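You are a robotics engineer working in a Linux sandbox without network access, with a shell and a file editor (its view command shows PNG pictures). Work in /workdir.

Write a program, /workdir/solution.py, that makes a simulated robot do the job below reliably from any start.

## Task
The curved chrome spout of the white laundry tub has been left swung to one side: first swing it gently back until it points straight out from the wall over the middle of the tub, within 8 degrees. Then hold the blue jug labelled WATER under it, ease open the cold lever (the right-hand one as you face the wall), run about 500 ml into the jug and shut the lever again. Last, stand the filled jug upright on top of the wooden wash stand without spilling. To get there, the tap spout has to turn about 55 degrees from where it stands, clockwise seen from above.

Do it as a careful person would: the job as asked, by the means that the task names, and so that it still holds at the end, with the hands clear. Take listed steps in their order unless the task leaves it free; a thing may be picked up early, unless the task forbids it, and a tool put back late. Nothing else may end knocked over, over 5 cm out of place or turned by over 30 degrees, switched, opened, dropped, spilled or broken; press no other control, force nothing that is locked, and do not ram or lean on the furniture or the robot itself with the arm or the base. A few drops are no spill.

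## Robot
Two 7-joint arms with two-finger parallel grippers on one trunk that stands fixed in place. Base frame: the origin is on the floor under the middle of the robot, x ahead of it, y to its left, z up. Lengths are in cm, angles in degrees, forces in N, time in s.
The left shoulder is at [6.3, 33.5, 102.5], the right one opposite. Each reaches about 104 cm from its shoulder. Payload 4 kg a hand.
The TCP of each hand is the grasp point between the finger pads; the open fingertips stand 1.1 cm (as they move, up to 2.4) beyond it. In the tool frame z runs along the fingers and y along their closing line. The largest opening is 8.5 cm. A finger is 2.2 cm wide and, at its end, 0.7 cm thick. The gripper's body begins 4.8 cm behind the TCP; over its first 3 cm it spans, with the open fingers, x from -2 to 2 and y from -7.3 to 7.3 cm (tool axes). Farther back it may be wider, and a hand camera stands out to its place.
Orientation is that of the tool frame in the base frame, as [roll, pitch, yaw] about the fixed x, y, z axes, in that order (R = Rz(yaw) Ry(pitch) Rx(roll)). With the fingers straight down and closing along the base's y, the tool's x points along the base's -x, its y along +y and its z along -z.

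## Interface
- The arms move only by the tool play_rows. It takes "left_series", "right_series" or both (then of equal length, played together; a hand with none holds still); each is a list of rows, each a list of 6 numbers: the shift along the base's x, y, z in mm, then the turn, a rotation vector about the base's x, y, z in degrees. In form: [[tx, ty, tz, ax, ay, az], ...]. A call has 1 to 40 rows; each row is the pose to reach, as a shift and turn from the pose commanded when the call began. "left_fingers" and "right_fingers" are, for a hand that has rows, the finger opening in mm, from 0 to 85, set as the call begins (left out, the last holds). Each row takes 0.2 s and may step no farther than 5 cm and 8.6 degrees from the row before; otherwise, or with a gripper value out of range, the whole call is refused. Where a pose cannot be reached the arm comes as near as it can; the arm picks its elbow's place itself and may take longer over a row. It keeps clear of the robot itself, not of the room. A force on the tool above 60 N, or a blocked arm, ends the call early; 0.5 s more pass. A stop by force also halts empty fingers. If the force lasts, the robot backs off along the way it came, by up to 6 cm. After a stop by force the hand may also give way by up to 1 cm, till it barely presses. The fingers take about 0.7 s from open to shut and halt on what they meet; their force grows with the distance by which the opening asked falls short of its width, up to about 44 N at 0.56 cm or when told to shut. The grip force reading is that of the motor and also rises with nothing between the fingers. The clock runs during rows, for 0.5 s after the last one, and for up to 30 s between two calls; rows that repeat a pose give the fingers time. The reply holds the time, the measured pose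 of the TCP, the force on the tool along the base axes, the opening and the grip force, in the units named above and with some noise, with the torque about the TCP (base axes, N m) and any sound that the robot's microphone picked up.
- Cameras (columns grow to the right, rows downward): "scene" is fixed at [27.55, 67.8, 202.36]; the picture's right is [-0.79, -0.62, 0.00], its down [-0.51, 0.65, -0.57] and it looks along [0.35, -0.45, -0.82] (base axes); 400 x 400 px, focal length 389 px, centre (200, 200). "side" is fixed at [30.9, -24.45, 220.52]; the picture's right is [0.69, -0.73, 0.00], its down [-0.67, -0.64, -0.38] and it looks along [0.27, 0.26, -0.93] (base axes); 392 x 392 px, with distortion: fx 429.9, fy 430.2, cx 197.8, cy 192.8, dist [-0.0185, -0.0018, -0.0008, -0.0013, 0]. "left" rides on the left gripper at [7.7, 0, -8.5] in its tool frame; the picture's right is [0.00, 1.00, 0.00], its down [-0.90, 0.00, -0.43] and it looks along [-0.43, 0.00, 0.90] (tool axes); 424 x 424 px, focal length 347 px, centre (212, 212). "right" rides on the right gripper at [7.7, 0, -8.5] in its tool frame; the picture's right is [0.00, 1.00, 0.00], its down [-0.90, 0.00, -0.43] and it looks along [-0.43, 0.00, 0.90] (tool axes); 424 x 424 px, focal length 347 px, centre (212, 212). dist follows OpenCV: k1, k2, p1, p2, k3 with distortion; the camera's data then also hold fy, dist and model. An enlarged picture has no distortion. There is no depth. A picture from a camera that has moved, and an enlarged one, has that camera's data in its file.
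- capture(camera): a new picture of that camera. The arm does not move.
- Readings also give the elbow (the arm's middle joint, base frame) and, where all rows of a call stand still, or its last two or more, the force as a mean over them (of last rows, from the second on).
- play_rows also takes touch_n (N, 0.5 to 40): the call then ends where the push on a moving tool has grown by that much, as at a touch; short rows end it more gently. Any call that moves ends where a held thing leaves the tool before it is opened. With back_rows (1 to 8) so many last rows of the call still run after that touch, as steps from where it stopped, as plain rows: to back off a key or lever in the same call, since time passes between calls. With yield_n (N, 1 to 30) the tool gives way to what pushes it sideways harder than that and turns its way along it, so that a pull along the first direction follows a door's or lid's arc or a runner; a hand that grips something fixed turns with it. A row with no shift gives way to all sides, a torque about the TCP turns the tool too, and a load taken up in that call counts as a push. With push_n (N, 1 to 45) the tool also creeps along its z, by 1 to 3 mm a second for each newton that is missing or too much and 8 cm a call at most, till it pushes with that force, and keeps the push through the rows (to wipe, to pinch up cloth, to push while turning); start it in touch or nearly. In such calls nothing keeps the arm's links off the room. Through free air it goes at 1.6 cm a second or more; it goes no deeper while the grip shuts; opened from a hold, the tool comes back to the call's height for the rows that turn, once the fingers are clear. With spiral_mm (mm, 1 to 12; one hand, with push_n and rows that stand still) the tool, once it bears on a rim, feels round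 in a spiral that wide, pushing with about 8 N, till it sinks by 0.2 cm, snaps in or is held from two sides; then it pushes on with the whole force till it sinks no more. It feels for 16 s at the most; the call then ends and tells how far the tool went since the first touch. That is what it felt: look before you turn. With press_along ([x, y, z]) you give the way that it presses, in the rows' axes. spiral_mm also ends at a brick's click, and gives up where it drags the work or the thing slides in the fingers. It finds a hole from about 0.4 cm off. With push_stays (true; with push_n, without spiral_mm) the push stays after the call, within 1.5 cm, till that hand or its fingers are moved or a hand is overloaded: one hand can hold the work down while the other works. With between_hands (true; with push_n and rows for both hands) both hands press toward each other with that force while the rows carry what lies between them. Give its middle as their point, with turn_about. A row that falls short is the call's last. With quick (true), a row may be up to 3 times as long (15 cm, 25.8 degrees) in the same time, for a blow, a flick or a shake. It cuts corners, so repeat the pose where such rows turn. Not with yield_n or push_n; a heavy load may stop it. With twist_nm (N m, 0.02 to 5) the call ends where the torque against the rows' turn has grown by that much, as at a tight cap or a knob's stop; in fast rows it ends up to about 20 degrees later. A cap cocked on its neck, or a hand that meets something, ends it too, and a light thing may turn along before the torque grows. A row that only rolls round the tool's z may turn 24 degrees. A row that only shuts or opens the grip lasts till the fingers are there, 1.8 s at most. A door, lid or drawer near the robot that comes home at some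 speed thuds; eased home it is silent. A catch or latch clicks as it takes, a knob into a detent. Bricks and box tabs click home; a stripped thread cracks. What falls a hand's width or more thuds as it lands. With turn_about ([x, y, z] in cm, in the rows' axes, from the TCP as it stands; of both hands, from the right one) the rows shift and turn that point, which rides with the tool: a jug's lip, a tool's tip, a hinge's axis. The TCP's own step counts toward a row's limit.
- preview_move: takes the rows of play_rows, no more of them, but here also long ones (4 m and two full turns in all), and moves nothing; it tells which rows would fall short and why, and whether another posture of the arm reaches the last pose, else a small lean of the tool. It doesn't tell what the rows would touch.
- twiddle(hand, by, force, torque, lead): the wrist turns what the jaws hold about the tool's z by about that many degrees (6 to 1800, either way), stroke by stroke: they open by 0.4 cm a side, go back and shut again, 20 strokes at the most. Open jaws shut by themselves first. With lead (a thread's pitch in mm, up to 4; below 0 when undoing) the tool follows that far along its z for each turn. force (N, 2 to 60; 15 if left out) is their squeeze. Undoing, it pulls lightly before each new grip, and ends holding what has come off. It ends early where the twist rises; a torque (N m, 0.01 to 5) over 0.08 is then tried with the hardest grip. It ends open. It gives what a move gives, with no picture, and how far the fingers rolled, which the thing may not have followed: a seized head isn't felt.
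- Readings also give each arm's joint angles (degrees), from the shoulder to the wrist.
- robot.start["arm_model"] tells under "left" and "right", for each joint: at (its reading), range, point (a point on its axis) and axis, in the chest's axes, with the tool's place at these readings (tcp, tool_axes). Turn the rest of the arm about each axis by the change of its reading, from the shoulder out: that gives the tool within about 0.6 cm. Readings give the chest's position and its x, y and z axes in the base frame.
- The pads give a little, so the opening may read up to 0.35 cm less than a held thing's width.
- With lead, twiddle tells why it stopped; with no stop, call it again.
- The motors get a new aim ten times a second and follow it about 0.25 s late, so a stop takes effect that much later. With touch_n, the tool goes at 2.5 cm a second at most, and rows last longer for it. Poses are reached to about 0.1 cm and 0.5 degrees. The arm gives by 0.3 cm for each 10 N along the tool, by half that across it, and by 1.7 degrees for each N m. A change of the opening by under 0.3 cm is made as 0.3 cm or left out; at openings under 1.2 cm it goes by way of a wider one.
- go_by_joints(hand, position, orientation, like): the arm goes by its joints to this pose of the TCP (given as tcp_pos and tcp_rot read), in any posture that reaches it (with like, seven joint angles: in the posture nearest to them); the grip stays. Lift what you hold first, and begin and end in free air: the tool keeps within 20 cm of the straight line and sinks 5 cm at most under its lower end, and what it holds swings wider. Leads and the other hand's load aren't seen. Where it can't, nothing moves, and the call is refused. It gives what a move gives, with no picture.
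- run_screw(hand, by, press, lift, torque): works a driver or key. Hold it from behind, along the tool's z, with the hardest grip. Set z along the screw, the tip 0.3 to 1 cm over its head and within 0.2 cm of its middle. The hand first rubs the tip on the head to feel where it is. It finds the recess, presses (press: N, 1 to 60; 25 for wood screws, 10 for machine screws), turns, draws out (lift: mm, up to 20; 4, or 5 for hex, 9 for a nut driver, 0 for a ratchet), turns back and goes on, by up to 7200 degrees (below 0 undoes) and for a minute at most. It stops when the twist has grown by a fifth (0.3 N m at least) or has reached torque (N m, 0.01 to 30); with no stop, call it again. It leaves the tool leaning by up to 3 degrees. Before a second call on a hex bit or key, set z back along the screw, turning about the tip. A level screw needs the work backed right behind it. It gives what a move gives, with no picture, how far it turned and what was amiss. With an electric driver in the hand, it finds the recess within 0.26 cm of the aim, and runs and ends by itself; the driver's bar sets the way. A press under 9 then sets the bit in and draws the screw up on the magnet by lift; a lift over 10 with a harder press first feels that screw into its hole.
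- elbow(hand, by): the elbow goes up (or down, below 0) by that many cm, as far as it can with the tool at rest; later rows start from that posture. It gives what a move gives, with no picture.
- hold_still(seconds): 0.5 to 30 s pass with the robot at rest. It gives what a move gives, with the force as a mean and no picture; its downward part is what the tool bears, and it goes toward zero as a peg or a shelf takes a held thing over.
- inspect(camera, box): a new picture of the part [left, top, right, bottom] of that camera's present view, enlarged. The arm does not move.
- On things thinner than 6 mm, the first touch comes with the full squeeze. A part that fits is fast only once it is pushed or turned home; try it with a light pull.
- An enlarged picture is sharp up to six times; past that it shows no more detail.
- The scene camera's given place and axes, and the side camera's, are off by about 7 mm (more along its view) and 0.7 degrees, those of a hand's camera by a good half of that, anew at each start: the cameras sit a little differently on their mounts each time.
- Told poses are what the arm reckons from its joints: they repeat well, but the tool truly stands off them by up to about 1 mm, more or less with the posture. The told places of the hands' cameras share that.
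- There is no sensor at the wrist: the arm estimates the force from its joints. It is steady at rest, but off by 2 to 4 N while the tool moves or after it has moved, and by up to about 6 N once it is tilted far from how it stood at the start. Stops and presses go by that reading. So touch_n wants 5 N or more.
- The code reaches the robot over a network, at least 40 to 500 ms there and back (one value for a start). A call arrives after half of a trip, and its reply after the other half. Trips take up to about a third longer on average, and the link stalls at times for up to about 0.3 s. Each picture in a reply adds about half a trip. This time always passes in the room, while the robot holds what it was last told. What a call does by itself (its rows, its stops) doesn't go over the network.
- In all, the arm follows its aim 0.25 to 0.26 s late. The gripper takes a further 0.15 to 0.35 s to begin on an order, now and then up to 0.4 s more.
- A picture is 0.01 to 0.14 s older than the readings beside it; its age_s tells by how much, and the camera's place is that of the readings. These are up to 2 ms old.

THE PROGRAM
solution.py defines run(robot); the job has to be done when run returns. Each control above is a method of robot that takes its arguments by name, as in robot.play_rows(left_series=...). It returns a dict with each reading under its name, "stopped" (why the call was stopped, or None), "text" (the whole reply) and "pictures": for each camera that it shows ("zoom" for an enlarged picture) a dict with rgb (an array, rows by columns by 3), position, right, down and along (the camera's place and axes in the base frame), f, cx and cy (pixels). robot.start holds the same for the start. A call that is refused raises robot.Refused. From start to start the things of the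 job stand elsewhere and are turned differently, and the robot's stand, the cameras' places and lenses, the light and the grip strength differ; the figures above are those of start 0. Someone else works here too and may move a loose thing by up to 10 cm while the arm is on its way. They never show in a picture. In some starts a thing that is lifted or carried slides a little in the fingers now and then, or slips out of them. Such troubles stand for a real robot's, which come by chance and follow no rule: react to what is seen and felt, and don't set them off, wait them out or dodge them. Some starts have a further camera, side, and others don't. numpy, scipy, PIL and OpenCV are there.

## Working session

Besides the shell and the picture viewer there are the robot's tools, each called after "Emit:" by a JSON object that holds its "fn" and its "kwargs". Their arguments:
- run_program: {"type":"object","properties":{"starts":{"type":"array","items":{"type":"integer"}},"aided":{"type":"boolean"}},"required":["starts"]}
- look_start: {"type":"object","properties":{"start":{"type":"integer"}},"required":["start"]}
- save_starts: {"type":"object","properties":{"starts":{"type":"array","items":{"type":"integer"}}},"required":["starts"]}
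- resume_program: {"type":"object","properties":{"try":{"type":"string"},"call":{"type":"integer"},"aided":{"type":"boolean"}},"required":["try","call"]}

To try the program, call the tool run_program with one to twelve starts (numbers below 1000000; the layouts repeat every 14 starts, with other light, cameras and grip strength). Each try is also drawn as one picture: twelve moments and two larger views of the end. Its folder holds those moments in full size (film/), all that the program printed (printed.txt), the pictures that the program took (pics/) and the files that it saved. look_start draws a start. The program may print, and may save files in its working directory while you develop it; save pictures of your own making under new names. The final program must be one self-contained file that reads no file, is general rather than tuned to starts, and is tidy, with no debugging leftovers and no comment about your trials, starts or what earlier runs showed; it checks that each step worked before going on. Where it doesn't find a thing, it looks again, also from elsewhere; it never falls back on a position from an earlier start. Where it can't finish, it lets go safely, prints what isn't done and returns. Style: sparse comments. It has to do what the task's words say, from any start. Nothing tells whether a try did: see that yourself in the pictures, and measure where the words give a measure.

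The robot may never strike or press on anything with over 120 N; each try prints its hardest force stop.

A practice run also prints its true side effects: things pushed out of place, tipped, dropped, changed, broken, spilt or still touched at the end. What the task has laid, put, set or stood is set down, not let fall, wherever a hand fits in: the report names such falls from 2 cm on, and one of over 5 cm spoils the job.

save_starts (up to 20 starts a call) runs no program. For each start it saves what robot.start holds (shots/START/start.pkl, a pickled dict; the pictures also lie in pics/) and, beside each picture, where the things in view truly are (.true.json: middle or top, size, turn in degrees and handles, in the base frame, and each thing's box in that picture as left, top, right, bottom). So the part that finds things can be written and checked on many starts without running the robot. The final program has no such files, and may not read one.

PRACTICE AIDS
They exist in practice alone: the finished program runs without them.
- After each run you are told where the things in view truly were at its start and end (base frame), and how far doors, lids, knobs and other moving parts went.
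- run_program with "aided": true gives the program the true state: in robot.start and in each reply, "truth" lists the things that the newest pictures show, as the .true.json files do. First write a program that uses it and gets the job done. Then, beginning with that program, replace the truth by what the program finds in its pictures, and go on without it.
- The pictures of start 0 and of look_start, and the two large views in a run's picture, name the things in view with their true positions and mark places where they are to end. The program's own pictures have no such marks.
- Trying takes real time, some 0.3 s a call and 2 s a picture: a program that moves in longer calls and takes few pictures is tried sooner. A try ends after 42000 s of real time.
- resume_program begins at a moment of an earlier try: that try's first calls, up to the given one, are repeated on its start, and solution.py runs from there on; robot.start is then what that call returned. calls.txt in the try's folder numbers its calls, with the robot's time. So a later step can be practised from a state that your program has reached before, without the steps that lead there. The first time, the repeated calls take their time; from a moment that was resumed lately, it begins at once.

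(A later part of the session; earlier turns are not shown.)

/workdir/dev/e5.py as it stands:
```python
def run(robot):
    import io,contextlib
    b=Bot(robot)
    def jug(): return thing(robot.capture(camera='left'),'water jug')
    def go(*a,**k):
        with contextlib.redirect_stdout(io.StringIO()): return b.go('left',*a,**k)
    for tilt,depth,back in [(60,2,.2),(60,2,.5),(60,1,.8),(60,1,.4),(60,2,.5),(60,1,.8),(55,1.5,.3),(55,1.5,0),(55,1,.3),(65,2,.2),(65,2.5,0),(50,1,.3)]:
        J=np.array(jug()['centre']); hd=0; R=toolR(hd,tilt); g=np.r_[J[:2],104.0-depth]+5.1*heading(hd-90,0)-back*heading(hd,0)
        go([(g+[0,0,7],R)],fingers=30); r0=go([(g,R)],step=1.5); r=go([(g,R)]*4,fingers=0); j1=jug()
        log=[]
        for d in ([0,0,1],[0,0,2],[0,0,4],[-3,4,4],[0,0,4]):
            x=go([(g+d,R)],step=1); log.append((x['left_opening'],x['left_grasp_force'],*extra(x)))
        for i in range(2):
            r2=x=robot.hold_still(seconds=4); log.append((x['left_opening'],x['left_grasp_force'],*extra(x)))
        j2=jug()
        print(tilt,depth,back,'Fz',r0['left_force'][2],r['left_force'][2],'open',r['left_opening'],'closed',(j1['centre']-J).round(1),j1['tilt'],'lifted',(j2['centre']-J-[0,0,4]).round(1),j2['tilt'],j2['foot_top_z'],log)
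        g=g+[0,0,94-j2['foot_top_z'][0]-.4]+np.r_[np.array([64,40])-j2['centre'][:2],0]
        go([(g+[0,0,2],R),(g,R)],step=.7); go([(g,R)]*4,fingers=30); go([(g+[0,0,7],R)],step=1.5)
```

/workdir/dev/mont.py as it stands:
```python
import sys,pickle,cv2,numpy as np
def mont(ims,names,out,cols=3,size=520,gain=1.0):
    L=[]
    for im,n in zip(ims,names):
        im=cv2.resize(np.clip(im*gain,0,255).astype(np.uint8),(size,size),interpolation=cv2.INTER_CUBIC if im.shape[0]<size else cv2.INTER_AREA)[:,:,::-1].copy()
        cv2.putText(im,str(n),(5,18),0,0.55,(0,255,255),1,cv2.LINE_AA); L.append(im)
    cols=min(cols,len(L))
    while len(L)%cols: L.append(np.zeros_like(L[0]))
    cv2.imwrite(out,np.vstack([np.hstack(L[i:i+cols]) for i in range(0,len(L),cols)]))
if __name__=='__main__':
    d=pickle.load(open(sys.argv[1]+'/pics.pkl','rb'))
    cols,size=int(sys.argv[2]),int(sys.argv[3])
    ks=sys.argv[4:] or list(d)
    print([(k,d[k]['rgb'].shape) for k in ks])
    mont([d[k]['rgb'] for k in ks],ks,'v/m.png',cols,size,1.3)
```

Emit:
{"fn": "run_program", "kwargs": {"starts": [20,21,22,23,24,25,26,27,29,31,32,33], "aided": true}}

```text
start 20: the program ran to its end; ended at 140 s after 77 calls; force stops 0; side effects: none; picture: runs/009_start20/film.png
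truly, at the start (base frame, cm): tap spout middle [88.7, -21.4, 113.0], turned to 55.0 degrees (shut 0.0, open 60.0); water jug middle [67.5, 47.1, 97.0], turned 179.0 degrees; wash stand top [71.0, 38.0, 90.0], turned -90.0 degrees; wash sponge middle [54.0, 27.0, 91.8]; muddy hub cover middle [54.0, 44.6, 91.6], turned -90.0 degrees
truly, at the end (base frame, cm): tap spout middle [85.4, -14.9, 113.0], turned to -0.7 degrees (shut 0.0, open 60.0); water jug middle [73.7, 37.5, 97.0], turned 153.0 degrees; wash stand top [71.0, 38.0, 90.0], turned -90.0 degrees; cold tap middle [93.2, -21.4, 93.1], turned to 0.1 degrees (shut 0.0, open 85.0); hot tap middle [93.2, -8.7, 93.1], turned to 0.0 degrees (shut 0.0, open 85.0); hand cleaner pump middle [86.1, 27.0, 110.6], slid to -0.0 (shut 0.0, open 2.2); muddy hub cover middle [54.0, 44.6, 91.6], turned -90.0 degrees; wash sponge middle [54.0, 27.0, 91.8]; hand cleaner bottle middle [89.0, 27.0, 98.5], turned -90.0 degrees; hardware tin middle [91.7, 50.6, 135.0], turned -91.0 degrees; plug middle [92.9, 7.0, 87.3], turned -90.0 degrees; safety goggles middle [93.4, 27.8, 142.7], turned 90.0 degrees; spray bottle middle [79.0, 73.0, 103.5], turned -90.0 degrees; scrubbing brush middle [57.0, 75.3, 94.3], turned -90.0 degrees
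truly, parts that move: tap spout turns from 0 (shut) to 60 (open) degrees: 55 at the start, -0.7 to 55 on the way, -0.7 at the end; hand cleaner pump slides from 0 (shut) to 22 (open) mm: -0 at the start, -0 to -0 on the way, -0 at the end; cold tap turns from 0 (shut) to 85 (open) degrees: -0 at the start, -0 to 30.1 on the way, 0.1 at the end; hot tap turns from 0 (shut) to 85 (open) degrees: 0 at the start, 0 to 0 on the way, 0 at the end

start 21: the program ran to its end; ended at 137 s after 79 calls; force stops 0; side effects: none; picture: runs/009_start21/film.png
truly, at the start (base frame, cm): tap spout middle [78.7, -21.4, 113.0], turned to 55.0 degrees (shut 0.0, open 60.0); water jug middle [75.1, 55.3, 97.0], turned -65.0 degrees; wash stand top [61.0, 38.0, 90.0], turned -90.0 degrees; wash sponge middle [44.0, 27.0, 91.8]; hand cleaner pump middle [76.1, 27.0, 110.6], slid to -0.0 (shut 0.0, open 2.2)
truly, at the end (base frame, cm): tap spout middle [75.4, -15.0, 113.0], turned to 0.0 degrees (shut 0.0, open 60.0); water jug middle [62.2, 37.5, 97.0], turned -52.0 degrees; wash stand top [61.0, 38.0, 90.0], turned -90.0 degrees; cold tap middle [83.2, -21.4, 93.1], turned to -0.0 degrees (shut 0.0, open 85.0); hot tap middle [83.2, -8.7, 93.1], turned to 0.0 degrees (shut 0.0, open 85.0); hand cleaner pump middle [76.1, 27.0, 110.6], slid to -0.0 (shut 0.0, open 2.2); wash sponge middle [44.0, 27.0, 91.8]; muddy hub cover middle [44.0, 52.1, 91.6], turned -90.0 degrees; hand cleaner bottle middle [79.0, 27.0, 98.5], turned -90.0 degrees; hardware tin middle [81.7, 50.6, 135.0], turned -91.0 degrees; plug middle [82.9, 7.0, 87.3], turned -90.0 degrees; safety goggles middle [83.4, 27.8, 142.7], turned 90.0 degrees; spray bottle middle [69.0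, 73.0, 103.5], turned -90.0 degrees; hardware tin middle [82.2, 62.3, 135.0], turned -93.0 degrees; scrubbing brush middle [47.0, 75.3, 94.3], turned -90.0 degrees
truly, parts that move: tap spout turns from 0 (shut) to 60 (open) degrees: 55 at the start, 0 to 55 on the way, 0 at the end; hand cleaner pump slides from 0 (shut) to 22 (open) mm: -0 at the start, -0 to -0 on the way, -0 at the end; cold tap turns from 0 (shut) to 85 (open) degrees: -0 at the start, -0 to 30 on the way, -0 at the end; hot tap turns from 0 (shut) to 85 (open) degrees: 0 at the start, 0 to 0 on the way, 0 at the end

start 22: the program ran to its end; ended at 134 s after 82 calls; force stops 0; side effects: none; picture: runs/009_start22/film.png
truly, at the start (base frame, cm): tap spout middle [83.7, -21.4, 113.0], turned to 55.0 degrees (shut 0.0, open 60.0); water jug middle [66.7, 47.1, 97.0], turned -162.0 degrees; wash stand top [66.0, 38.0, 90.0], turned -90.0 degrees; wash sponge middle [49.0, 27.0, 91.8]
truly, at the end (base frame, cm): tap spout middle [80.4, -15.0, 113.0], turned to -0.1 degrees (shut 0.0, open 60.0); water jug middle [67.4, 37.8, 97.0], turned -177.0 degrees; wash stand top [66.0, 38.0, 90.0], turned -90.0 degrees; cold tap middle [88.2, -21.4, 93.1], turned to -0.0 degrees (shut 0.0, open 85.0); hot tap middle [88.2, -8.6, 93.1], turned to 0.0 degrees (shut 0.0, open 85.0); hand cleaner pump middle [81.1, 27.0, 110.6], slid to -0.0 (shut 0.0, open 2.2); wash sponge middle [49.0, 27.0, 91.8]; muddy hub cover middle [49.0, 52.5, 91.6], turned -90.0 degrees; hand cleaner bottle middle [84.0, 27.0, 98.5], turned -90.0 degrees; hardware tin middle [86.7, 50.6, 135.0], turned -91.0 degrees; plug middle [87.9, 7.0, 87.3], turned -90.0 degrees; safety goggles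 middle [88.4, 27.9, 142.7], turned 90.0 degrees; spray bottle middle [74.0, 73.0, 103.5], turned -90.0 degrees; spray bottle trigger middle [74.0, 76.7, 112.5], turned to -0.0 degrees (shut 0.0, open 20.0); hardware tin middle [87.2, 62.3, 135.0], turned -93.0 degrees; scrubbing brush middle [52.0, 75.3, 94.3], turned -90.0 degrees
truly, parts that move: tap spout turns from 0 (shut) to 60 (open) degrees: 55 at the start, -0.1 to 55 on the way, -0.1 at the end; hand cleaner pump slides from 0 (shut) to 22 (open) mm: -0 at the start, -0 to -0 on the way, -0 at the end; cold tap turns from 0 (shut) to 85 (open) degrees: -0 at the start, -0 to 30 on the way, -0 at the end; hot tap turns from 0 (shut) to 85 (open) degrees: 0 at the start, 0 to 0 on the way, 0 at the end; spray bottle trigger turns from 0 (shut) to 20 (open) degrees: -0 at the start, -0 to -0 on the way, -0 at the end

start 23: the program ran to its end; ended at 137 s after 83 calls; force stops 0; side effects: none; picture: runs/009_start23/film.png
truly, at the start (base frame, cm): tap spout middle [78.7, -21.4, 113.0], turned to 55.0 degrees (shut 0.0, open 60.0); water jug middle [67.3, 42.2, 97.0], turned 75.0 degrees; wash stand top [61.0, 38.0, 90.0], turned -90.0 degrees; wash sponge middle [44.0, 27.0, 91.8]; muddy hub cover middle [44.0, 45.1, 91.6], turned -90.0 degrees; hand cleaner pump middle [76.1, 27.0, 110.6], slid to -0.0 (shut 0.0, open 2.2)
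truly, at the end (base frame, cm): tap spout middle [75.4, -15.0, 113.0], turned to -0.2 degrees (shut 0.0, open 60.0); water jug middle [62.8, 37.9, 97.0], turned 57.0 degrees; wash stand top [61.0, 38.0, 90.0], turned -90.0 degrees; cold tap middle [83.2, -21.4, 93.1], turned to -0.0 degrees (shut 0.0, open 85.0); hot tap middle [83.2, -8.7, 93.1], turned to 0.0 degrees (shut 0.0, open 85.0); hand cleaner pump middle [76.1, 27.0, 110.6], slid to -0.0 (shut 0.0, open 2.2); muddy hub cover middle [44.0, 45.1, 91.6], turned -90.0 degrees; wash sponge middle [44.0, 27.0, 91.8]; hand cleaner bottle middle [79.0, 27.0, 98.5], turned -90.0 degrees; hardware tin middle [81.7, 50.6, 135.0], turned -91.0 degrees; plug middle [82.9, 7.0, 87.3], turned -90.0 degrees; safety goggles middle [83.4, 27.8, 142.7], turned 90.0 degrees; spray bottle middle [69.0, 73.0, 103.5], turned -90.0 degrees
truly, parts that move: tap spout turns from 0 (shut) to 60 (open) degrees: 55 at the start, -0.2 to 55 on the way, -0.2 at the end; hand cleaner pump slides from 0 (shut) to 22 (open) mm: -0 at the start, -0 to -0 on the way, -0 at the end; cold tap turns from 0 (shut) to 85 (open) degrees: -0 at the start, -0 to 30.2 on the way, -0 at the end; hot tap turns from 0 (shut) to 85 (open) degrees: 0 at the start, 0 to 0 on the way, 0 at the end

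start 24: the program ran to its end; ended at 126 s after 80 calls; force stops 0; side effects: none; picture: runs/009_start24/film.png
truly, at the start (base frame, cm): tap spout middle [78.7, -16.4, 113.0], turned to 55.0 degrees (shut 0.0, open 60.0); water jug middle [42.2, 46.7, 97.0], turned -97.0 degrees; wash stand top [61.0, 43.0, 90.0], turned -90.0 degrees; wash sponge middle [44.0, 32.0, 91.8]
truly, at the end (base frame, cm): tap spout middle [75.4, -10.0, 113.0], turned to -0.0 degrees (shut 0.0, open 60.0); water jug middle [62.3, 42.6, 97.0], turned -107.0 degrees; wash stand top [61.0, 43.0, 90.0], turned -90.0 degrees; cold tap middle [83.2, -16.4, 93.1], turned to 0.0 degrees (shut 0.0, open 85.0); hot tap middle [83.2, -3.7, 93.1], turned to 0.0 degrees (shut 0.0, open 85.0); hand cleaner pump middle [76.1, 32.0, 110.6], slid to -0.0 (shut 0.0, open 2.2); wash sponge middle [44.0, 32.0, 91.8]; muddy hub cover middle [44.0, 59.8, 91.6], turned -90.0 degrees; hand cleaner bottle middle [79.0, 32.0, 98.5], turned -90.0 degrees; hardware tin middle [81.7, 55.6, 135.0], turned -91.0 degrees; plug middle [82.9, 12.0, 87.3], turned -90.0 degrees; safety goggles middle [83.4, 32.8, 142.7], turned 90.0 degrees; spray bottle middle [69.0, 78.0, 103.5], turned -90.0 degrees; scrubbing brush middle [47.0, 80.3, 94.3], turned -90.0 degrees
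truly, parts that move: tap spout turns from 0 (shut) to 60 (open) degrees: 55 at the start, -0 to 55 on the way, -0 at the end; hand cleaner pump slides from 0 (shut) to 22 (open) mm: -0 at the start, -0 to -0 on the way, -0 at the end; cold tap turns from 0 (shut) to 85 (open) degrees: -0 at the start, -0 to 30.4 on the way, 0 at the end; hot tap turns from 0 (shut) to 85 (open) degrees: 0 at the start, 0 to 0 on the way, 0 at the end

start 25: the program ran to its end; ended at 131 s after 78 calls; force stops 0; side effects: none; picture: runs/009_start25/film.png
truly, at the start (base frame, cm): tap spout middle [83.7, -21.4, 113.0], turned to 55.0 degrees (shut 0.0, open 60.0); water jug middle [68.5, 28.7, 97.0], turned 151.0 degrees; wash stand top [66.0, 38.0, 90.0], turned -90.0 degrees; wash sponge middle [49.0, 27.0, 91.8]
truly, at the end (base frame, cm): tap spout middle [80.4, -15.0, 113.0], turned to -0.2 degrees (shut 0.0, open 60.0); water jug middle [67.2, 37.6, 97.0], turned 141.0 degrees; wash stand top [66.0, 38.0, 90.0], turned -90.0 degrees; cold tap middle [88.2, -21.4, 93.1], turned to 0.0 degrees (shut 0.0, open 85.0); hot tap middle [88.2, -8.7, 93.1], turned to 0.0 degrees (shut 0.0, open 85.0); hand cleaner pump middle [81.1, 27.0, 110.6], slid to -0.0 (shut 0.0, open 2.2); wash sponge middle [49.0, 27.0, 91.8]; muddy hub cover middle [49.0, 54.0, 91.6], turned -90.0 degrees; hand cleaner bottle middle [84.0, 27.0, 98.5], turned -90.0 degrees; hardware tin middle [86.7, 50.6, 135.0], turned -91.0 degrees; plug middle [87.9, 7.0, 87.3], turned -90.0 degrees; safety goggles middle [88.4, 27.8, 142.7], turned 90.0 degrees; hardware tin middle [87.2, 62.3, 135.0], turned -93.0 degrees
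truly, parts that move: tap spout turns from 0 (shut) to 60 (open) degrees: 55 at the start, -0.2 to 55 on the way, -0.2 at the end; hand cleaner pump slides from 0 (shut) to 22 (open) mm: -0 at the start, -0 to -0 on the way, -0 at the end; cold tap turns from 0 (shut) to 85 (open) degrees: -0 at the start, -0 to 30 on the way, 0 at the end; hot tap turns from 0 (shut) to 85 (open) degrees: 0 at the start, 0 to 0 on the way, 0 at the end

start 26: the program ran to its end; ended at 134 s after 80 calls; force stops 0; side effects: none; picture: runs/009_start26/film.png
truly, at the start (base frame, cm): tap spout middle [83.7, -21.4, 113.0], turned to 55.0 degrees (shut 0.0, open 60.0); water jug middle [77.6, 42.6, 97.0], turned -145.0 degrees; wash stand top [66.0, 38.0, 90.0], turned -90.0 degrees; wash sponge middle [49.0, 27.0, 91.8]
truly, at the end (base frame, cm): tap spout middle [80.4, -15.0, 113.0], turned to -0.2 degrees (shut 0.0, open 60.0); water jug middle [68.0, 37.7, 97.0], turned -139.0 degrees; wash stand top [66.0, 38.0, 90.0], turned -90.0 degrees; cold tap middle [88.2, -21.4, 93.1], turned to 0.0 degrees (shut 0.0, open 85.0); hot tap middle [88.2, -8.7, 93.1], turned to 0.0 degrees (shut 0.0, open 85.0); hand cleaner pump middle [81.1, 27.0, 110.6], slid to -0.0 (shut 0.0, open 2.2); wash sponge middle [49.0, 27.0, 91.8]; muddy hub cover middle [49.0, 48.8, 91.6], turned -90.0 degrees; hand cleaner bottle middle [84.0, 27.0, 98.5], turned -90.0 degrees; hardware tin middle [86.7, 50.6, 135.0], turned -91.0 degrees; plug middle [87.9, 7.0, 87.3], turned -90.0 degrees; safety goggles middle [88.4, 27.8, 142.7], turned 90.0 degrees; spray bottle middle [74.0, 73.0, 103.5], turned -90.0 degrees; hardware tin middle [87.2, 62.3, 135.0], turned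 -93.0 degrees; scrubbing brush middle [52.0, 75.3, 94.3], turned -90.0 degrees
truly, parts that move: tap spout turns from 0 (shut) to 60 (open) degrees: 55 at the start, -0.2 to 55 on the way, -0.2 at the end; hand cleaner pump slides from 0 (shut) to 22 (open) mm: -0 at the start, -0 to -0 on the way, -0 at the end; cold tap turns from 0 (shut) to 85 (open) degrees: -0 at the start, -0 to 30.2 on the way, 0 at the end; hot tap turns from 0 (shut) to 85 (open) degrees: 0 at the start, 0 to 0 on the way, 0 at the end

start 27: the program ran to its end; ended at 184 s after 107 calls; force stops 0; side effects: none; picture: runs/009_start27/film.png
truly, at the start (base frame, cm): tap spout middle [73.7, -21.4, 113.0], turned to 55.0 degrees (shut 0.0, open 60.0); water jug middle [76.7, 44.7, 97.0], turned -30.0 degrees; wash stand top [56.0, 38.0, 90.0], turned -90.0 degrees; wash sponge middle [39.0, 27.0, 91.8]; hand cleaner pump middle [71.1, 27.0, 110.6], slid to -0.0 (shut 0.0, open 2.2); muddy hub cover middle [39.0, 47.3, 91.6], turned -90.0 degrees
truly, at the end (base frame, cm): tap spout middle [70.4, -15.0, 113.0], turned to -0.2 degrees (shut 0.0, open 60.0); water jug middle [58.4, 37.9, 97.0], turned -24.0 degrees; wash stand top [56.0, 38.0, 90.0], turned -90.0 degrees; cold tap middle [78.2, -21.4, 93.1], turned to -0.0 degrees (shut 0.0, open 85.0); hot tap middle [78.2, -8.7, 93.1], turned to 0.0 degrees (shut 0.0, open 85.0); hand cleaner pump middle [71.1, 27.0, 110.6], slid to -0.0 (shut 0.0, open 2.2); wash sponge middle [39.0, 27.0, 91.8]; muddy hub cover middle [39.0, 47.3, 91.6], turned -90.0 degrees; hand cleaner bottle middle [74.0, 27.0, 98.5], turned -90.0 degrees; hardware tin middle [76.7, 50.6, 135.0], turned -91.0 degrees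; plug middle [77.9, 7.0, 87.3], turned -90.0 degrees; safety goggles middle [78.4, 27.8, 142.7], turned 90.0 degrees; spray bottle middle [64.0, 73.0, 103.5], turned -90.0 degrees; hardware tin middle [77.2, 62.3, 135.0], turned -93.0 degrees
truly, parts that move: tap spout turns from 0 (shut) to 60 (open) degrees: 55 at the start, -0.2 to 55 on the way, -0.2 at the end; hand cleaner pump slides from 0 (shut) to 22 (open) mm: -0 at the start, -0 to -0 on the way, -0 at the end; cold tap turns from 0 (shut) to 85 (open) degrees: -0 at the start, -0 to -0 on the way, -0 at the end; hot tap turns from 0 (shut) to 85 (open) degrees: 0 at the start, 0 to 0 on the way, 0 at the end

start 29: the program ran to its end; ended at 129 s after 79 calls; force stops 0; side effects: none; picture: runs/009_start29/film.png
truly, at the start (base frame, cm): tap spout middle [78.7, -21.4, 113.0], turned to 55.0 degrees (shut 0.0, open 60.0); water jug middle [82.1, 45.0, 97.0], turned -64.0 degrees; wash stand top [61.0, 38.0, 90.0], turned -90.0 degrees; wash sponge middle [44.0, 27.0, 91.8]; hand cleaner pump middle [76.1, 27.0, 110.6], slid to -0.0 (shut 0.0, open 2.2)
truly, at the end (base frame, cm): tap spout middle [75.4, -15.0, 113.0], turned to -0.1 degrees (shut 0.0, open 60.0); water jug middle [62.4, 37.5, 97.0], turned -53.0 degrees; wash stand top [61.0, 38.0, 90.0], turned -90.0 degrees; cold tap middle [83.2, -21.4, 93.1], turned to 0.1 degrees (shut 0.0, open 85.0); hot tap middle [83.2, -8.7, 93.1], turned to 0.0 degrees (shut 0.0, open 85.0); hand cleaner pump middle [76.1, 27.0, 110.6], slid to -0.0 (shut 0.0, open 2.2); wash sponge middle [44.0, 27.0, 91.8]; hand cleaner bottle middle [79.0, 27.0, 98.5], turned -90.0 degrees; muddy hub cover middle [44.0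, 59.5, 91.6], turned -90.0 degrees; hardware tin middle [81.7, 50.6, 135.0], turned -91.0 degrees; plug middle [82.9, 7.0, 87.3], turned -90.0 degrees; safety goggles middle [83.4, 27.8, 142.7], turned 90.0 degrees; spray bottle middle [69.0, 73.0, 103.5], turned -90.0 degrees; hardware tin middle [82.2, 62.3, 135.0], turned -93.0 degrees; scrubbing brush middle [47.0, 75.3, 94.3], turned -90.0 degrees
truly, parts that move: tap spout turns from 0 (shut) to 60 (open) degrees: 55 at the start, -0.1 to 55 on the way, -0.1 at the end; hand cleaner pump slides from 0 (shut) to 22 (open) mm: -0 at the start, -0 to -0 on the way, -0 at the end; cold tap turns from 0 (shut) to 85 (open) degrees: -0 at the start, -0 to 29.7 on the way, 0.1 at the end; hot tap turns from 0 (shut) to 85 (open) degrees: 0 at the start, 0 to 0 on the way, 0 at the end

start 31: the program ran to its end; ended at 142 s after 78 calls; force stops 0; side effects: none; picture: runs/009_start31/film.png
truly, at the start (base frame, cm): tap spout middle [78.7, -16.4, 113.0], turned to 55.0 degrees (shut 0.0, open 60.0); water jug middle [55.3, 33.2, 97.0], turned -61.0 degrees; wash stand top [61.0, 43.0, 90.0], turned -90.0 degrees; wash sponge middle [44.0, 32.0, 91.8]
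truly, at the end (base frame, cm): tap spout middle [75.4, -10.0, 113.0], turned to 0.0 degrees (shut 0.0, open 60.0); water jug middle [62.4, 42.7, 97.0], turned -73.0 degrees; wash stand top [61.0, 43.0, 90.0], turned -90.0 degrees; cold tap middle [83.2, -16.4, 93.1], turned to -0.0 degrees (shut 0.0, open 85.0); hot tap middle [83.2, -3.7, 93.1], turned to 0.0 degrees (shut 0.0, open 85.0); hand cleaner pump middle [76.1, 32.0, 110.6], slid to -0.0 (shut 0.0, open 2.2); muddy hub cover middle [44.0, 48.9, 91.6], turned -90.0 degrees; wash sponge middle [44.0, 32.0, 91.8]; hand cleaner bottle middle [79.0, 32.0, 98.5], turned -90.0 degrees; hardware tin middle [81.7, 55.6, 135.0], turned -91.0 degrees; plug middle [82.9, 12.0, 87.3], turned -90.0 degrees; safety goggles middle [83.4, 32.8, 142.7], turned 90.0 degrees; spray bottle middle [69.0, 78.0, 103.5], turned -90.0 degrees; hardware tin middle [82.2, 67.3, 135.0], turned -93.0 degrees
truly, parts that move: tap spout turns from 0 (shut) to 60 (open) degrees: 55 at the start, 0 to 55 on the way, 0 at the end; hand cleaner pump slides from 0 (shut) to 22 (open) mm: -0 at the start, -0 to -0 on the way, -0 at the end; cold tap turns from 0 (shut) to 85 (open) degrees: -0 at the start, -0 to 29.8 on the way, -0 at the end; hot tap turns from 0 (shut) to 85 (open) degrees: 0 at the start, 0 to 0 on the way, 0 at the end

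start 32: the program ran to its end; ended at 128 s after 81 calls; force stops 0; side effects: none; picture: runs/009_start32/film.png
truly, at the start (base frame, cm): tap spout middle [88.7, -21.4, 113.0], turned to 55.0 degrees (shut 0.0, open 60.0); water jug middle [76.3, 24.3, 97.0], turned 170.0 degrees; wash stand top [71.0, 38.0, 90.0], turned -90.0 degrees; wash sponge middle [54.0, 27.0, 91.8]
truly, at the end (base frame, cm): tap spout middle [85.4, -15.0, 113.0], turned to -0.2 degrees (shut 0.0, open 60.0); water jug middle [72.3, 37.6, 97.0], turned 158.0 degrees; wash stand top [71.0, 38.0, 90.0], turned -90.0 degrees; cold tap middle [93.2, -21.4, 93.1], turned to -0.0 degrees (shut 0.0, open 85.0); hot tap middle [93.2, -8.7, 93.1], turned to 0.0 degrees (shut 0.0, open 85.0); hand cleaner pump middle [86.1, 27.0, 110.6], slid to -0.0 (shut 0.0, open 2.2); muddy hub cover middle [54.0, 45.5, 91.6], turned -90.0 degrees; wash sponge middle [54.0, 27.0, 91.8]; hand cleaner bottle middle [89.0, 27.0, 98.5], turned -90.0 degrees; hardware tin middle [91.7, 50.6, 135.0], turned -91.0 degrees; plug middle [92.9, 7.0, 87.3], turned -90.0 degrees; safety goggles middle [93.4, 27.8, 142.7], turned 90.0 degrees; spray bottle middle [79.0, 73.0, 103.5], turned -90.0 degrees; hardware tin middle [92.2, 62.3, 135.0], turned -93.0 degrees; scrubbing brush middle [57.0, 75.3, 94.3], turned -90.0 degrees
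truly, parts that move: tap spout turns from 0 (shut) to 60 (open) degrees: 55 at the start, -0.2 to 55 on the way, -0.2 at the end; hand cleaner pump slides from 0 (shut) to 22 (open) mm: -0 at the start, -0 to -0 on the way, -0 at the end; cold tap turns from 0 (shut) to 85 (open) degrees: -0 at the start, -0 to 29.8 on the way, -0 at the end; hot tap turns from 0 (shut) to 85 (open) degrees: 0 at the start, 0 to 0 on the way, 0 at the end

start 33: the program ran to its end; ended at 125 s after 80 calls; force stops 0; side effects: none; picture: runs/009_start33/film.png
truly, at the start (base frame, cm): tap spout middle [78.7, -21.4, 113.0], turned to 55.0 degrees (shut 0.0, open 60.0); water jug middle [73.3, 44.9, 97.0], turned 119.0 degrees; wash stand top [61.0, 38.0, 90.0], turned -90.0 degrees; wash sponge middle [44.0, 27.0, 91.8]; muddy hub cover middle [48.6, 41.0, 91.6], turned -90.0 degrees; hand cleaner pump middle [76.1, 27.0, 110.6], slid to -0.0 (shut 0.0, open 2.2)
truly, at the end (base frame, cm): tap spout middle [75.4, -15.0, 113.0], turned to -0.5 degrees (shut 0.0, open 60.0); water jug middle [62.3, 37.7, 97.0], turned 133.0 degrees; wash stand top [61.0, 38.0, 90.0], turned -90.0 degrees; cold tap middle [83.2, -21.4, 93.1], turned to 0.6 degrees (shut 0.0, open 85.0); hot tap middle [83.2, -8.7, 93.1], turned to 0.0 degrees (shut 0.0, open 85.0); hand cleaner pump middle [76.1, 27.0, 110.6], slid to -0.0 (shut 0.0, open 2.2); muddy hub cover middle [48.6, 41.0, 91.6], turned -90.0 degrees; wash sponge middle [44.0, 27.0, 91.8]; hand cleaner bottle middle [79.0, 27.0, 98.5], turned -90.0 degrees; hardware tin middle [81.7, 50.6, 135.0], turned -91.0 degrees; plug middle [82.9, 7.0, 87.3], turned -90.0 degrees; safety goggles middle [83.4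, 27.8, 142.7], turned 90.0 degrees; spray bottle middle [69.0, 73.0, 103.5], turned -90.0 degrees; hardware tin middle [82.2, 62.3, 135.0], turned -93.0 degrees; scrubbing brush middle [47.0, 75.3, 94.3], turned -90.0 degrees
truly, parts that move: tap spout turns from 0 (shut) to 60 (open) degrees: 55 at the start, -0.5 to 55 on the way, -0.5 at the end; hand cleaner pump slides from 0 (shut) to 22 (open) mm: -0 at the start, -0 to -0 on the way, -0 at the end; cold tap turns from 0 (shut) to 85 (open) degrees: -0 at the start, -0 to 29.8 on the way, 0.6 at the end; hot tap turns from 0 (shut) to 85 (open) degrees: 0 at the start, 0 to 0 on the way, 0 at the end
```

```bash
cd /workdir; for d in runs/009_*; do echo $d $(grep -E "^lever" $d/log.txt) $(grep -A1 "^ml" $d/log.txt | grep -v name| tr -d '\n' | tr -s ' ' | tr -d '.' | sed -E 's/ml (-?[0-9]{1,3})[0-9]*/ml \1/' | cut -c1-130); grep -o "'tilt.*'foot_top_z': \[[^]]*\]" $d/log.txt | tr -d "'\n" | sed 's/foot_top_z//g'; echo; grep -E "^\[['\"]" $d/log.txt | cut -c1-230 | head -3; done; sed -n '/^go left t.*96/,$p' runs/009_start27/log.txt | grep "go right" | head -3 | cut -c1-420; grep "go right" runs/009_start33/log.txt | tail -9 | head -5 | cut -c1-150
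```

```text
runs/009_start20 lever 2.0 lever -0.0 ml 517 [-1 96 34 41 41 40 41 42 42 40 41 65 -3]
tilt: 10, : [82.8, 98.7]tilt: 10, : [82.7, 98.5]tilt: 10, : [89.7, 105.7]
['right hand out of reach, approached as far as the arm can: row 8 (row 8: joint 1, 6 at its end (1 is at the shoulder); short by 3.3 cm and 5.0 degrees)']
["stopped in row 15 (left hand): the force on the tool changed by as much as was asked; the commanded pose now lies on the row's line, as far along as the tool got"]
runs/009_start21 lever 3.2 lever -0.0 ml 534 [ 0 92 34 40 37 36 40 39 41 42 40 41 58 -3]
tilt: 1, : [83.7, 98.0]tilt: 3, : [83.3, 97.9]tilt: 1, : [90.0, 104.2]
["stopped in row 18 (left hand): the force on the tool changed by as much as was asked; the commanded pose now lies on the row's line, as far along as the tool got"]
runs/009_start22 lever 1.7 lever -0.0 ml 512 [ 2 7 34 33 39 37 40 37 40 38 40 35 39 40 58 -1]
tilt: 2, : [83.5, 98.1]tilt: 3, : [83.2, 98.1]tilt: 2, : [89.9, 104.5]
["stopped in row 18 (left hand): the force on the tool changed by as much as was asked; the commanded pose now lies on the row's line, as far along as the tool got"]
runs/009_start23 lever 3.5 lever -0.0 ml 525 [ 2 39 35 5 2 35 37 38 38 43 38 40 39 37 37 64 2]
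tilt: 5, : [83.3, 98.2]tilt: 5, : [83.1, 98.1]tilt: 4, : [89.9, 104.8]
["stopped in row 17 (left hand): the force on the tool changed by as much as was asked; the commanded pose now lies on the row's line, as far along as the tool got"]
runs/009_start24 lever 3.9 lever -0.0 ml 531 [ 0 30 38 41 34 23 35 36 36 37 36 34 39 38 75 2]
tilt: 2, : [83.6, 98.1]tilt: 2, : [83.4, 98.0]tilt: 1, : [90.0, 104.2]
["stopped in row 18 (left hand): the force on the tool changed by as much as was asked; the commanded pose now lies on the row's line, as far along as the tool got"]
runs/009_start25 lever 2.2 lever -0.0 ml 470 [ 1 89 44 42 38 32 36 37 37 39 40 39 1 0]
tilt: 2, : [83.6, 98.1]tilt: 2, : [83.3, 97.9]tilt: 1, : [90.0, 104.3]
["stopped in row 18 (left hand): the force on the tool changed by as much as was asked; the commanded pose now lies on the row's line, as far along as the tool got"]
runs/009_start26 lever 4.3 lever -0.0 ml 559 [ 0 34 34 43 36 35 37 36 38 41 33 35 36 42 84 0]
tilt: 1, : [83.7, 98.0]tilt: 2, : [83.3, 97.9]tilt: 5, : [89.8, 105.0]
["stopped in row 15 (left hand): the force on the tool changed by as much as was asked; the commanded pose now lies on the row's line, as far along as the tool got"]
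runs/009_start27 lever -0.0 lever -0.0 ml 713 [-1 1 -2 -1 3 0 0 0 0 1 0 -2 0 -1 0 -2 -2 1 0 4 1 -1 2 -2 1 1 5 0 -3 -3 -1 3 -2 0 1 1
tilt: 2, : [82.7, 97.2]tilt: 5, : [82.5, 97.5]tilt: 6, : [89.9, 105.2]
['right hand out of reach, approached as far as the arm can: row 2 (row 2: joint 4 at its end (1 is at the shoulder); short by 2.2 cm and 3.0 degrees)']
['right hand out of reach, approached as far as the arm can: row 2 (row 2: joint 4 at its end (1 is at the shoulder); short by 3.6 cm and 6.0 degrees)']
["stopped in row 18 (left hand): the force on the tool changed by as much as was asked; the commanded pose now lies on the row's line, as far along as the tool got"]
runs/009_start29 lever 1.2 lever -0.0 ml 509 [ 2 51 29 30 34 32 33 55 40 42 37 34 38 59 -1]
tilt: 2, : [82.7, 97.2]tilt: 3, : [82.4, 97.1]tilt: 1, : [90.0, 104.3]
["stopped in row 18 (left hand): the force on the tool changed by as much as was asked; the commanded pose now lies on the row's line, as far along as the tool got"]
runs/009_start31 lever 3.6 lever -0.0 ml 459 [-6 61 44 41 33 36 37 40 36 44 44 45 3 -2]
tilt: 2, : [83.7, 98.2]tilt: 2, : [83.4, 98.0]tilt: 1, : [89.9, 104.3]
["stopped in row 18 (left hand): the force on the tool changed by as much as was asked; the commanded pose now lies on the row's line, as far along as the tool got"]
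runs/009_start32 lever 1.3 lever -0.0 ml 472 [ 0 13 35 36 41 33 34 31 32 34 33 35 35 38 37 9 1]
tilt: 2, : [83.6, 98.0]tilt: 3, : [83.3, 98.0]tilt: 1, : [90.0, 104.2]
['right hand out of reach, approached as far as the arm can: row 8 (row 8: joint 1, 6 at its end (1 is at the shoulder); short by 3.3 cm and 5.0 degrees)']
["stopped in row 18 (left hand): the force on the tool changed by as much as was asked; the commanded pose now lies on the row's line, as far along as the tool got"]
runs/009_start33 lever 2.9 lever -0.0 ml 528 [ 0 50 28 33 37 35 36 35 35 35 35 37 35 35 66 0]
tilt: 1, : [83.8, 98.0]tilt: 2, : [83.4, 97.9]tilt: 1, : [90.0, 104.1]
["stopped in row 18 (left hand): the force on the tool changed by as much as was asked; the commanded pose now lies on the row's line, as far along as the tool got"]
go right t 71.3 [77.79, -22.93, 98.04] want [ 77.9 -22.6  98. ] F [-3.5, -4.9, -0.9] T [0.07, -0.26, 0.44] open 3.92 1.0 J [-168.3, -64.0, -128.9, 89.0, 47.9, -97.6, -59.0] [42.9, -23.71, 120.38] []
go right t 76.9 [77.78, -23.04, 97.94] want [ 77.9 -22.6  98. ] F [-5.2, -5.4, -3.7] T [0.23, -0.48, 0.21] open 3.25 20.4 J [-168.3, -64.1, -128.9, 89.1, 47.8, -97.6, -59.0] [43.01, -23.79, 120.41] []
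go right t 83.1 [74.38, -22.56, 97.07] want [ 74.4 -22.6  97.1] F [0.3, -2.6, -4.8] T [0.45, -0.5, 0.55] open 3.25 19.7 J [-164.1, -66.5, -122.2, 96.4, 44.1, -105.2, -34.0] [42.89, -20.92, 118.69] []
go right t 64.2 [82.89, -22.62, 97.99] want [ 82.9 -22.6  98. ] F [2.5, 0.4, 3.3] T [-0.12, 0.19, 0.8] open 3.52 0.1 J [-8.1, 57.7, 7.8, 78.5, 69.0, -
go right t 65.5 [82.95, -22.72, 98.03] want [ 82.9 -22.6  98. ] F [6.2, -0.3, 5.0] T [-0.2, 0.39, 0.67] open 1.28 29.7 J [-8.1, 57.6, 7.8, 78.7, 68.7,
go right t 71.6 [79.66, -22.59, 97.18] want [ 79.4 -22.6  97.1] F [8.7, -0.2, 5.3] T [0.09, 0.47, 0.83] open 1.28 29.5 J [-6.6, 56.2, 11.0, 86.7, 65.0
go right t 94.7 [82.89, -22.47, 98.14] want [ 82.9 -22.6  98. ] F [-0.5, 4.9, 3.7] T [-1.09, 0.01, 0.06] open 1.32 30.3 J [-7.6, 57.0, 8.1, 79.4, 68.4
go right t 96.3 [83.27, -22.43, 98.12] want [ 83.5 -22.6  98. ] F [-5.0, 3.4, 4.1] T [-1.19, -0.21, 0.25] open 1.36 29.4 J [-7.9, 57.6, 7.6, 78.0, 69.
```

```bash
cd /workdir; for s in 27 20; do grep -E "go right|out of reach" runs/009_start$s/log.txt | head -14 | sed -E 's/ F \[.*open/ open/' | cut -c1-200; done; grep "go left" runs/009_start20/log.txt | sed -n '4,9p' | cut -c1-140; cat > dev/m2.py <<'E'
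import sys,pickle,glob
sys.path.insert(0,'dev')
from mont import mont
run,cols,size=sys.argv[1],int(sys.argv[2]),int(sys.argv[3]); ims=[];ns=[]
for a in sys.argv[4:]:
    s,k=a.split(':')
    for d in sorted(glob.glob(f'runs/{run}_start{s}')):
        p=pickle.load(open(d+'/pics.pkl','rb'))
        for kk in k.split(','): ims.append(p[kk]['rgb']); ns.append(d.split('start')[1]+' '+kk)
mont(ims,ns,'v/m.png',cols,size,1.3)
E
python3 dev/m2.py 009 4 300 27:L,f0,fs,L2 20:pre,held,lifted,fs
```

```text
jgo right 15.2 [ 12. -21.  -1. 107.   2.  44.  -4.] 0.0 [11.7, -21.1, -1.0, 107.0, 2.7, 44.4, -4.0] [44.99, -25.05, 124.06] None
go right t 17.4 [45.17, -16.95, 117.05] want [ 45.2 -17.  117. ] open 8.53 0.1 J [-46.2, -42.5, -59.9, 138.9, 4.6, -13.0, -40.4] [-14.59, -12.79, 133.22] []
['right hand out of reach, approached as far as the arm can: row 2 (row 2: joint 4 at its end (1 is at the shoulder); short by 2.2 cm and 3.0 degrees)']
go right t 19.9 [45.93, -21.53, 117.11] want [ 48.2 -37.  117. ] open 8.53 0.0 J [-53.8, -37.8, -45.1, 144.9, 45.6, -35.1, -63.4] [-9.98, -12.31, 135.39] ['right hand out of reach, approached as far a
go right t 21.9 [60.03, -34.21, 113.69] want [ 60.  -34.2 113.7] open 6.04 0.0 J [-71.9, 19.9, -54.4, 121.3, 76.7, -37.7, -39.8] [9.5, -46.39, 142.19] []
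go right t 23.8 [66.94, -30.73, 111.58] want [ 66.9 -30.8 111.6] open 6.04 0.1 J [-54.1, 27.9, -49.3, 115.1, 60.9, -29.1, -25.4] [16.69, -49.09, 139.9] []
go right t 25.2 [66.91, -30.73, 111.6] want [ 66.9 -30.8 111.6] open 2.92 0.1 J [-54.2, 27.8, -49.3, 115.1, 60.9, -29.1, -25.4] [16.6, -49.01, 139.9] []
go right t 31.8 [58.76, -14.74, 111.64] want [ 58.7 -14.7 111.6] open 2.92 0.1 J [-1.5, 12.4, -35.3, 130.6, -36.5, -43.7, 29.3] [14.7, -33.89, 143.7] []
go right t 33.6 [58.75, -14.72, 111.65] want [ 58.7 -14.7 111.6] open 8.53 0.1 J [-1.4, 12.4, -35.3, 130.6, -36.5, -43.8, 29.3] [14.7, -33.89, 143.7] []
go right t 35.5 [45.16, -16.98, 117.01] want [ 45.2 -17.  117. ] open 8.53 0.1 J [-14.1, -12.5, -61.5, 139.1, -70.2, -45.4, 38.3] [-3.59, -31.51, 143.4] []
['right hand out of reach, approached as far as the arm can: row 2 (row 2: joint 4 at its end (1 is at the shoulder); short by 3.6 cm and 6.0 degrees)']
go right t 37.3 [47.18, -20.14, 115.94] want [ 72.5 -28.4  99.1] open 8.53 0.1 J [-14.6, -13.6, -43.2, 145.1, -34.2, -36.3, 14.4] [-4.1, -31.12, 143.31] ['right hand out of reach, approached as far as
go right t 71.3 [77.79, -22.93, 98.04] want [ 77.9 -22.6  98. ] open 3.92 1.0 J [-168.3, -64.0, -128.9, 89.0, 47.9, -97.6, -59.0] [42.9, -23.71, 120.38] []
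go right t 76.9 [77.78, -23.04, 97.94] want [ 77.9 -22.6  98. ] open 3.25 20.4 J [-168.3, -64.1, -128.9, 89.1, 47.8, -97.6, -59.0] [43.01, -23.79, 120.41] []
jgo right 16.7 [ 12. -21.  -1. 107.   2.  44.  -4.] 0.0 [9.8, -21.1, -2.0, 107.1, 1.1, 44.1, -2.2] [44.99, -24.95, 124.01] None
go right t 20.8 [60.21, -17.05, 117.01] want [ 60.2 -17.  117. ] open 8.52 0.1 J [-85.5, -35.2, -87.2, 124.0, 12.1, -23.5, -46.0] [2.9, -8.41, 136.51] []
go right t 23.8 [63.15, -36.89, 117.03] want [ 63.2 -37.  117. ] open 8.52 0.0 J [-168.9, -29.5, -114.5, 111.6, 71.8, -92.3, -58.1] [26.48, -27.51, 138.8] []
go right t 26.2 [74.98, -34.26, 113.71] want [ 75.  -34.2 113.7] open 6.03 0.1 J [-164.0, -39.7, -118.2, 97.2, 63.3, -77.6, -68.9] [31.8, -24.01, 134.5] []
go right t 28.2 [81.83, -30.76, 111.65] want [ 81.9 -30.8 111.6] open 6.03 0.1 J [-163.1, -46.5, -121.8, 87.2, 58.2, -70.6, -73.4] [35.1, -22.6, 131.02] []
go right t 29.7 [81.79, -30.78, 111.66] want [ 81.9 -30.8 111.6] open 2.91 0.0 J [-163.1, -46.5, -121.7, 87.3, 58.2, -70.6, -73.3] [35.1, -22.6, 131.02] []
go right t 36.6 [73.71, -14.73, 111.6] want [ 73.7 -14.7 111.6] open 2.91 0.1 J [-120.4, -40.3, -111.9, 106.7, 34.7, -34.2, -64.5] [18.79, -8.41, 134.2] []
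go right t 38.2 [73.71, -14.78, 111.6] want [ 73.7 -14.7 111.6] open 8.52 0.0 J [-120.4, -40.3, -111.9, 106.8, 34.7, -34.2, -64.4] [18.79, -8.41, 134.2] []
go right t 39.9 [60.15, -16.99, 116.95] want [ 60.2 -17.  117. ] open 8.52 0.1 J [-85.8, -37.9, -84.8, 124.5, 19.2, -25.4, -54.6] [3.0, -6.81, 135.29] []
['right hand out of reach, approached as far as the arm can: row 8 (row 8: joint 1, 6 at its end (1 is at the shoulder); short by 3.3 cm and 5.0 degrees)']
go right t 43.3 [73.72, -38.46, 109.66] want [ 87.5 -28.4  99.1] open 8.52 0.0 J [-175.5, -64.8, -101.4, 87.0, 40.7, -117.4, -79.8] [44.1, -28.68, 119.81] ['right hand out of reach, approached as far 
go right t 75.4 [92.88, -22.57, 98.05] want [ 92.9 -22.6  98. ] open 3.51 0.1 J [-173.2, -80.8, -113.1, 47.7, 29.5, -82.5, -85.3] [47.22, -26.59, 108.62] []
go right t 77.0 [92.95, -22.66, 98.04] want [ 92.9 -22.6  98. ] open 1.29 40.0 J [-173.2, -80.8, -113.1, 47.8, 29.5, -82.4, -85.3] [47.22, -26.59, 108.62] []
go right t 83.7 [89.56, -22.59, 97.18] want [ 89.4 -22.6  97.1] open 1.29 39.5 J [-168.9, -82.3, -107.9, 58.6, 23.3, -90.7, -59.8] [46.68, -23.62, 107.5] []
go left t 50.3 [68.35, 42.05, 108.99] want [ 68.4  42.1 109. ] F [0.6, -0.6, -0.8] T [0.18, -0.11, -0.22] open 3.15 0.1 J [-4.1, 22.9, 5.9, 
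go left t 54.3 [68.36, 42.04, 101.96] want [ 68.4  42.1 102. ] F [1.5, 1.3, 0.4] T [-0.16, 0.21, -0.12] open 3.15 0.0 J [-4.2, 25.7, 5.5, 86
go left t 56.3 [68.38, 42.02, 102.12] want [ 68.4  42.1 102. ] F [2.2, 1.3, 1.9] T [0.15, 0.25, -0.21] open 0.87 40.0 J [-3.7, 25.6, 5.8, 86
go left t 58.0 [68.32, 42.08, 104.98] want [ 68.4  42.1 105. ] F [2.2, 0.1, -1.8] T [-0.09, 0.16, -0.08] open 0.87 39.9 J [-4.1, 24.4, 5.8, 
go left t 59.6 [67.21, 42.14, 107.49] want [ 67.2  42.1 107.5] F [2.1, 1.2, -1.1] T [-0.2, 0.06, -0.16] open 0.63 29.8 J [-4.2, 22.0, 5.9, 8
go left t 68.1 [68.51, -18.11, 95.93] want [ 68.6 -18.1  96. ] F [2.6, 0.0, -0.9] T [-0.02, 0.17, -0.11] open 0.63 39.4 J [33.1, 55.4, -11.1
```

View /workdir/v/m.png

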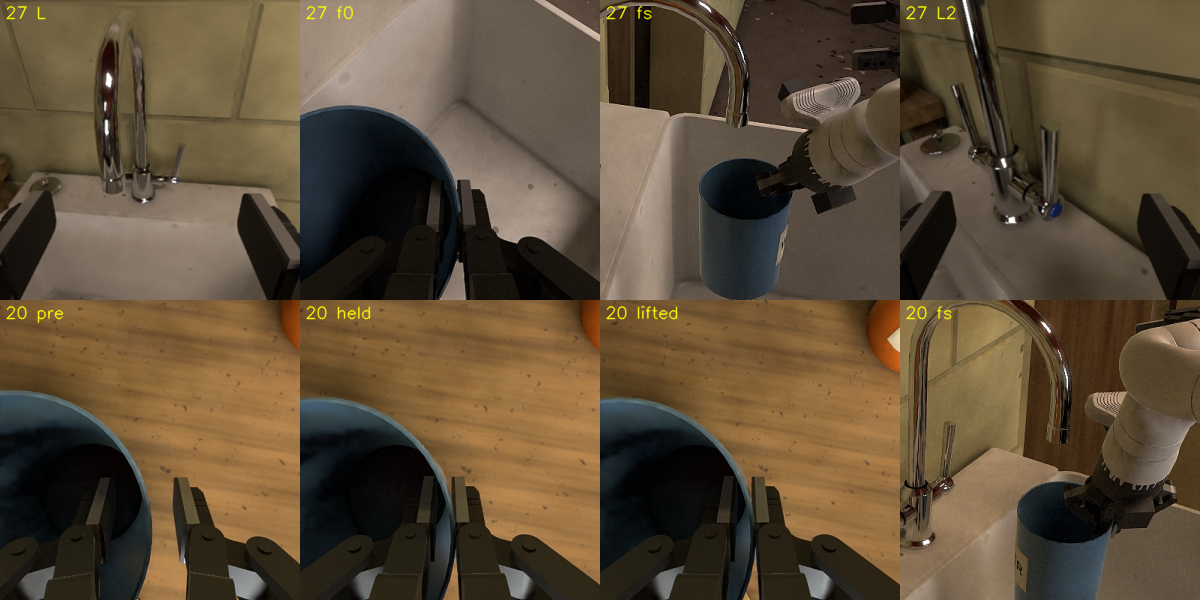

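```bash
cd /workdir; python3 dev/m2.py 009 6 240 '*:full' '*:survey'
```

```text
(no output)
```

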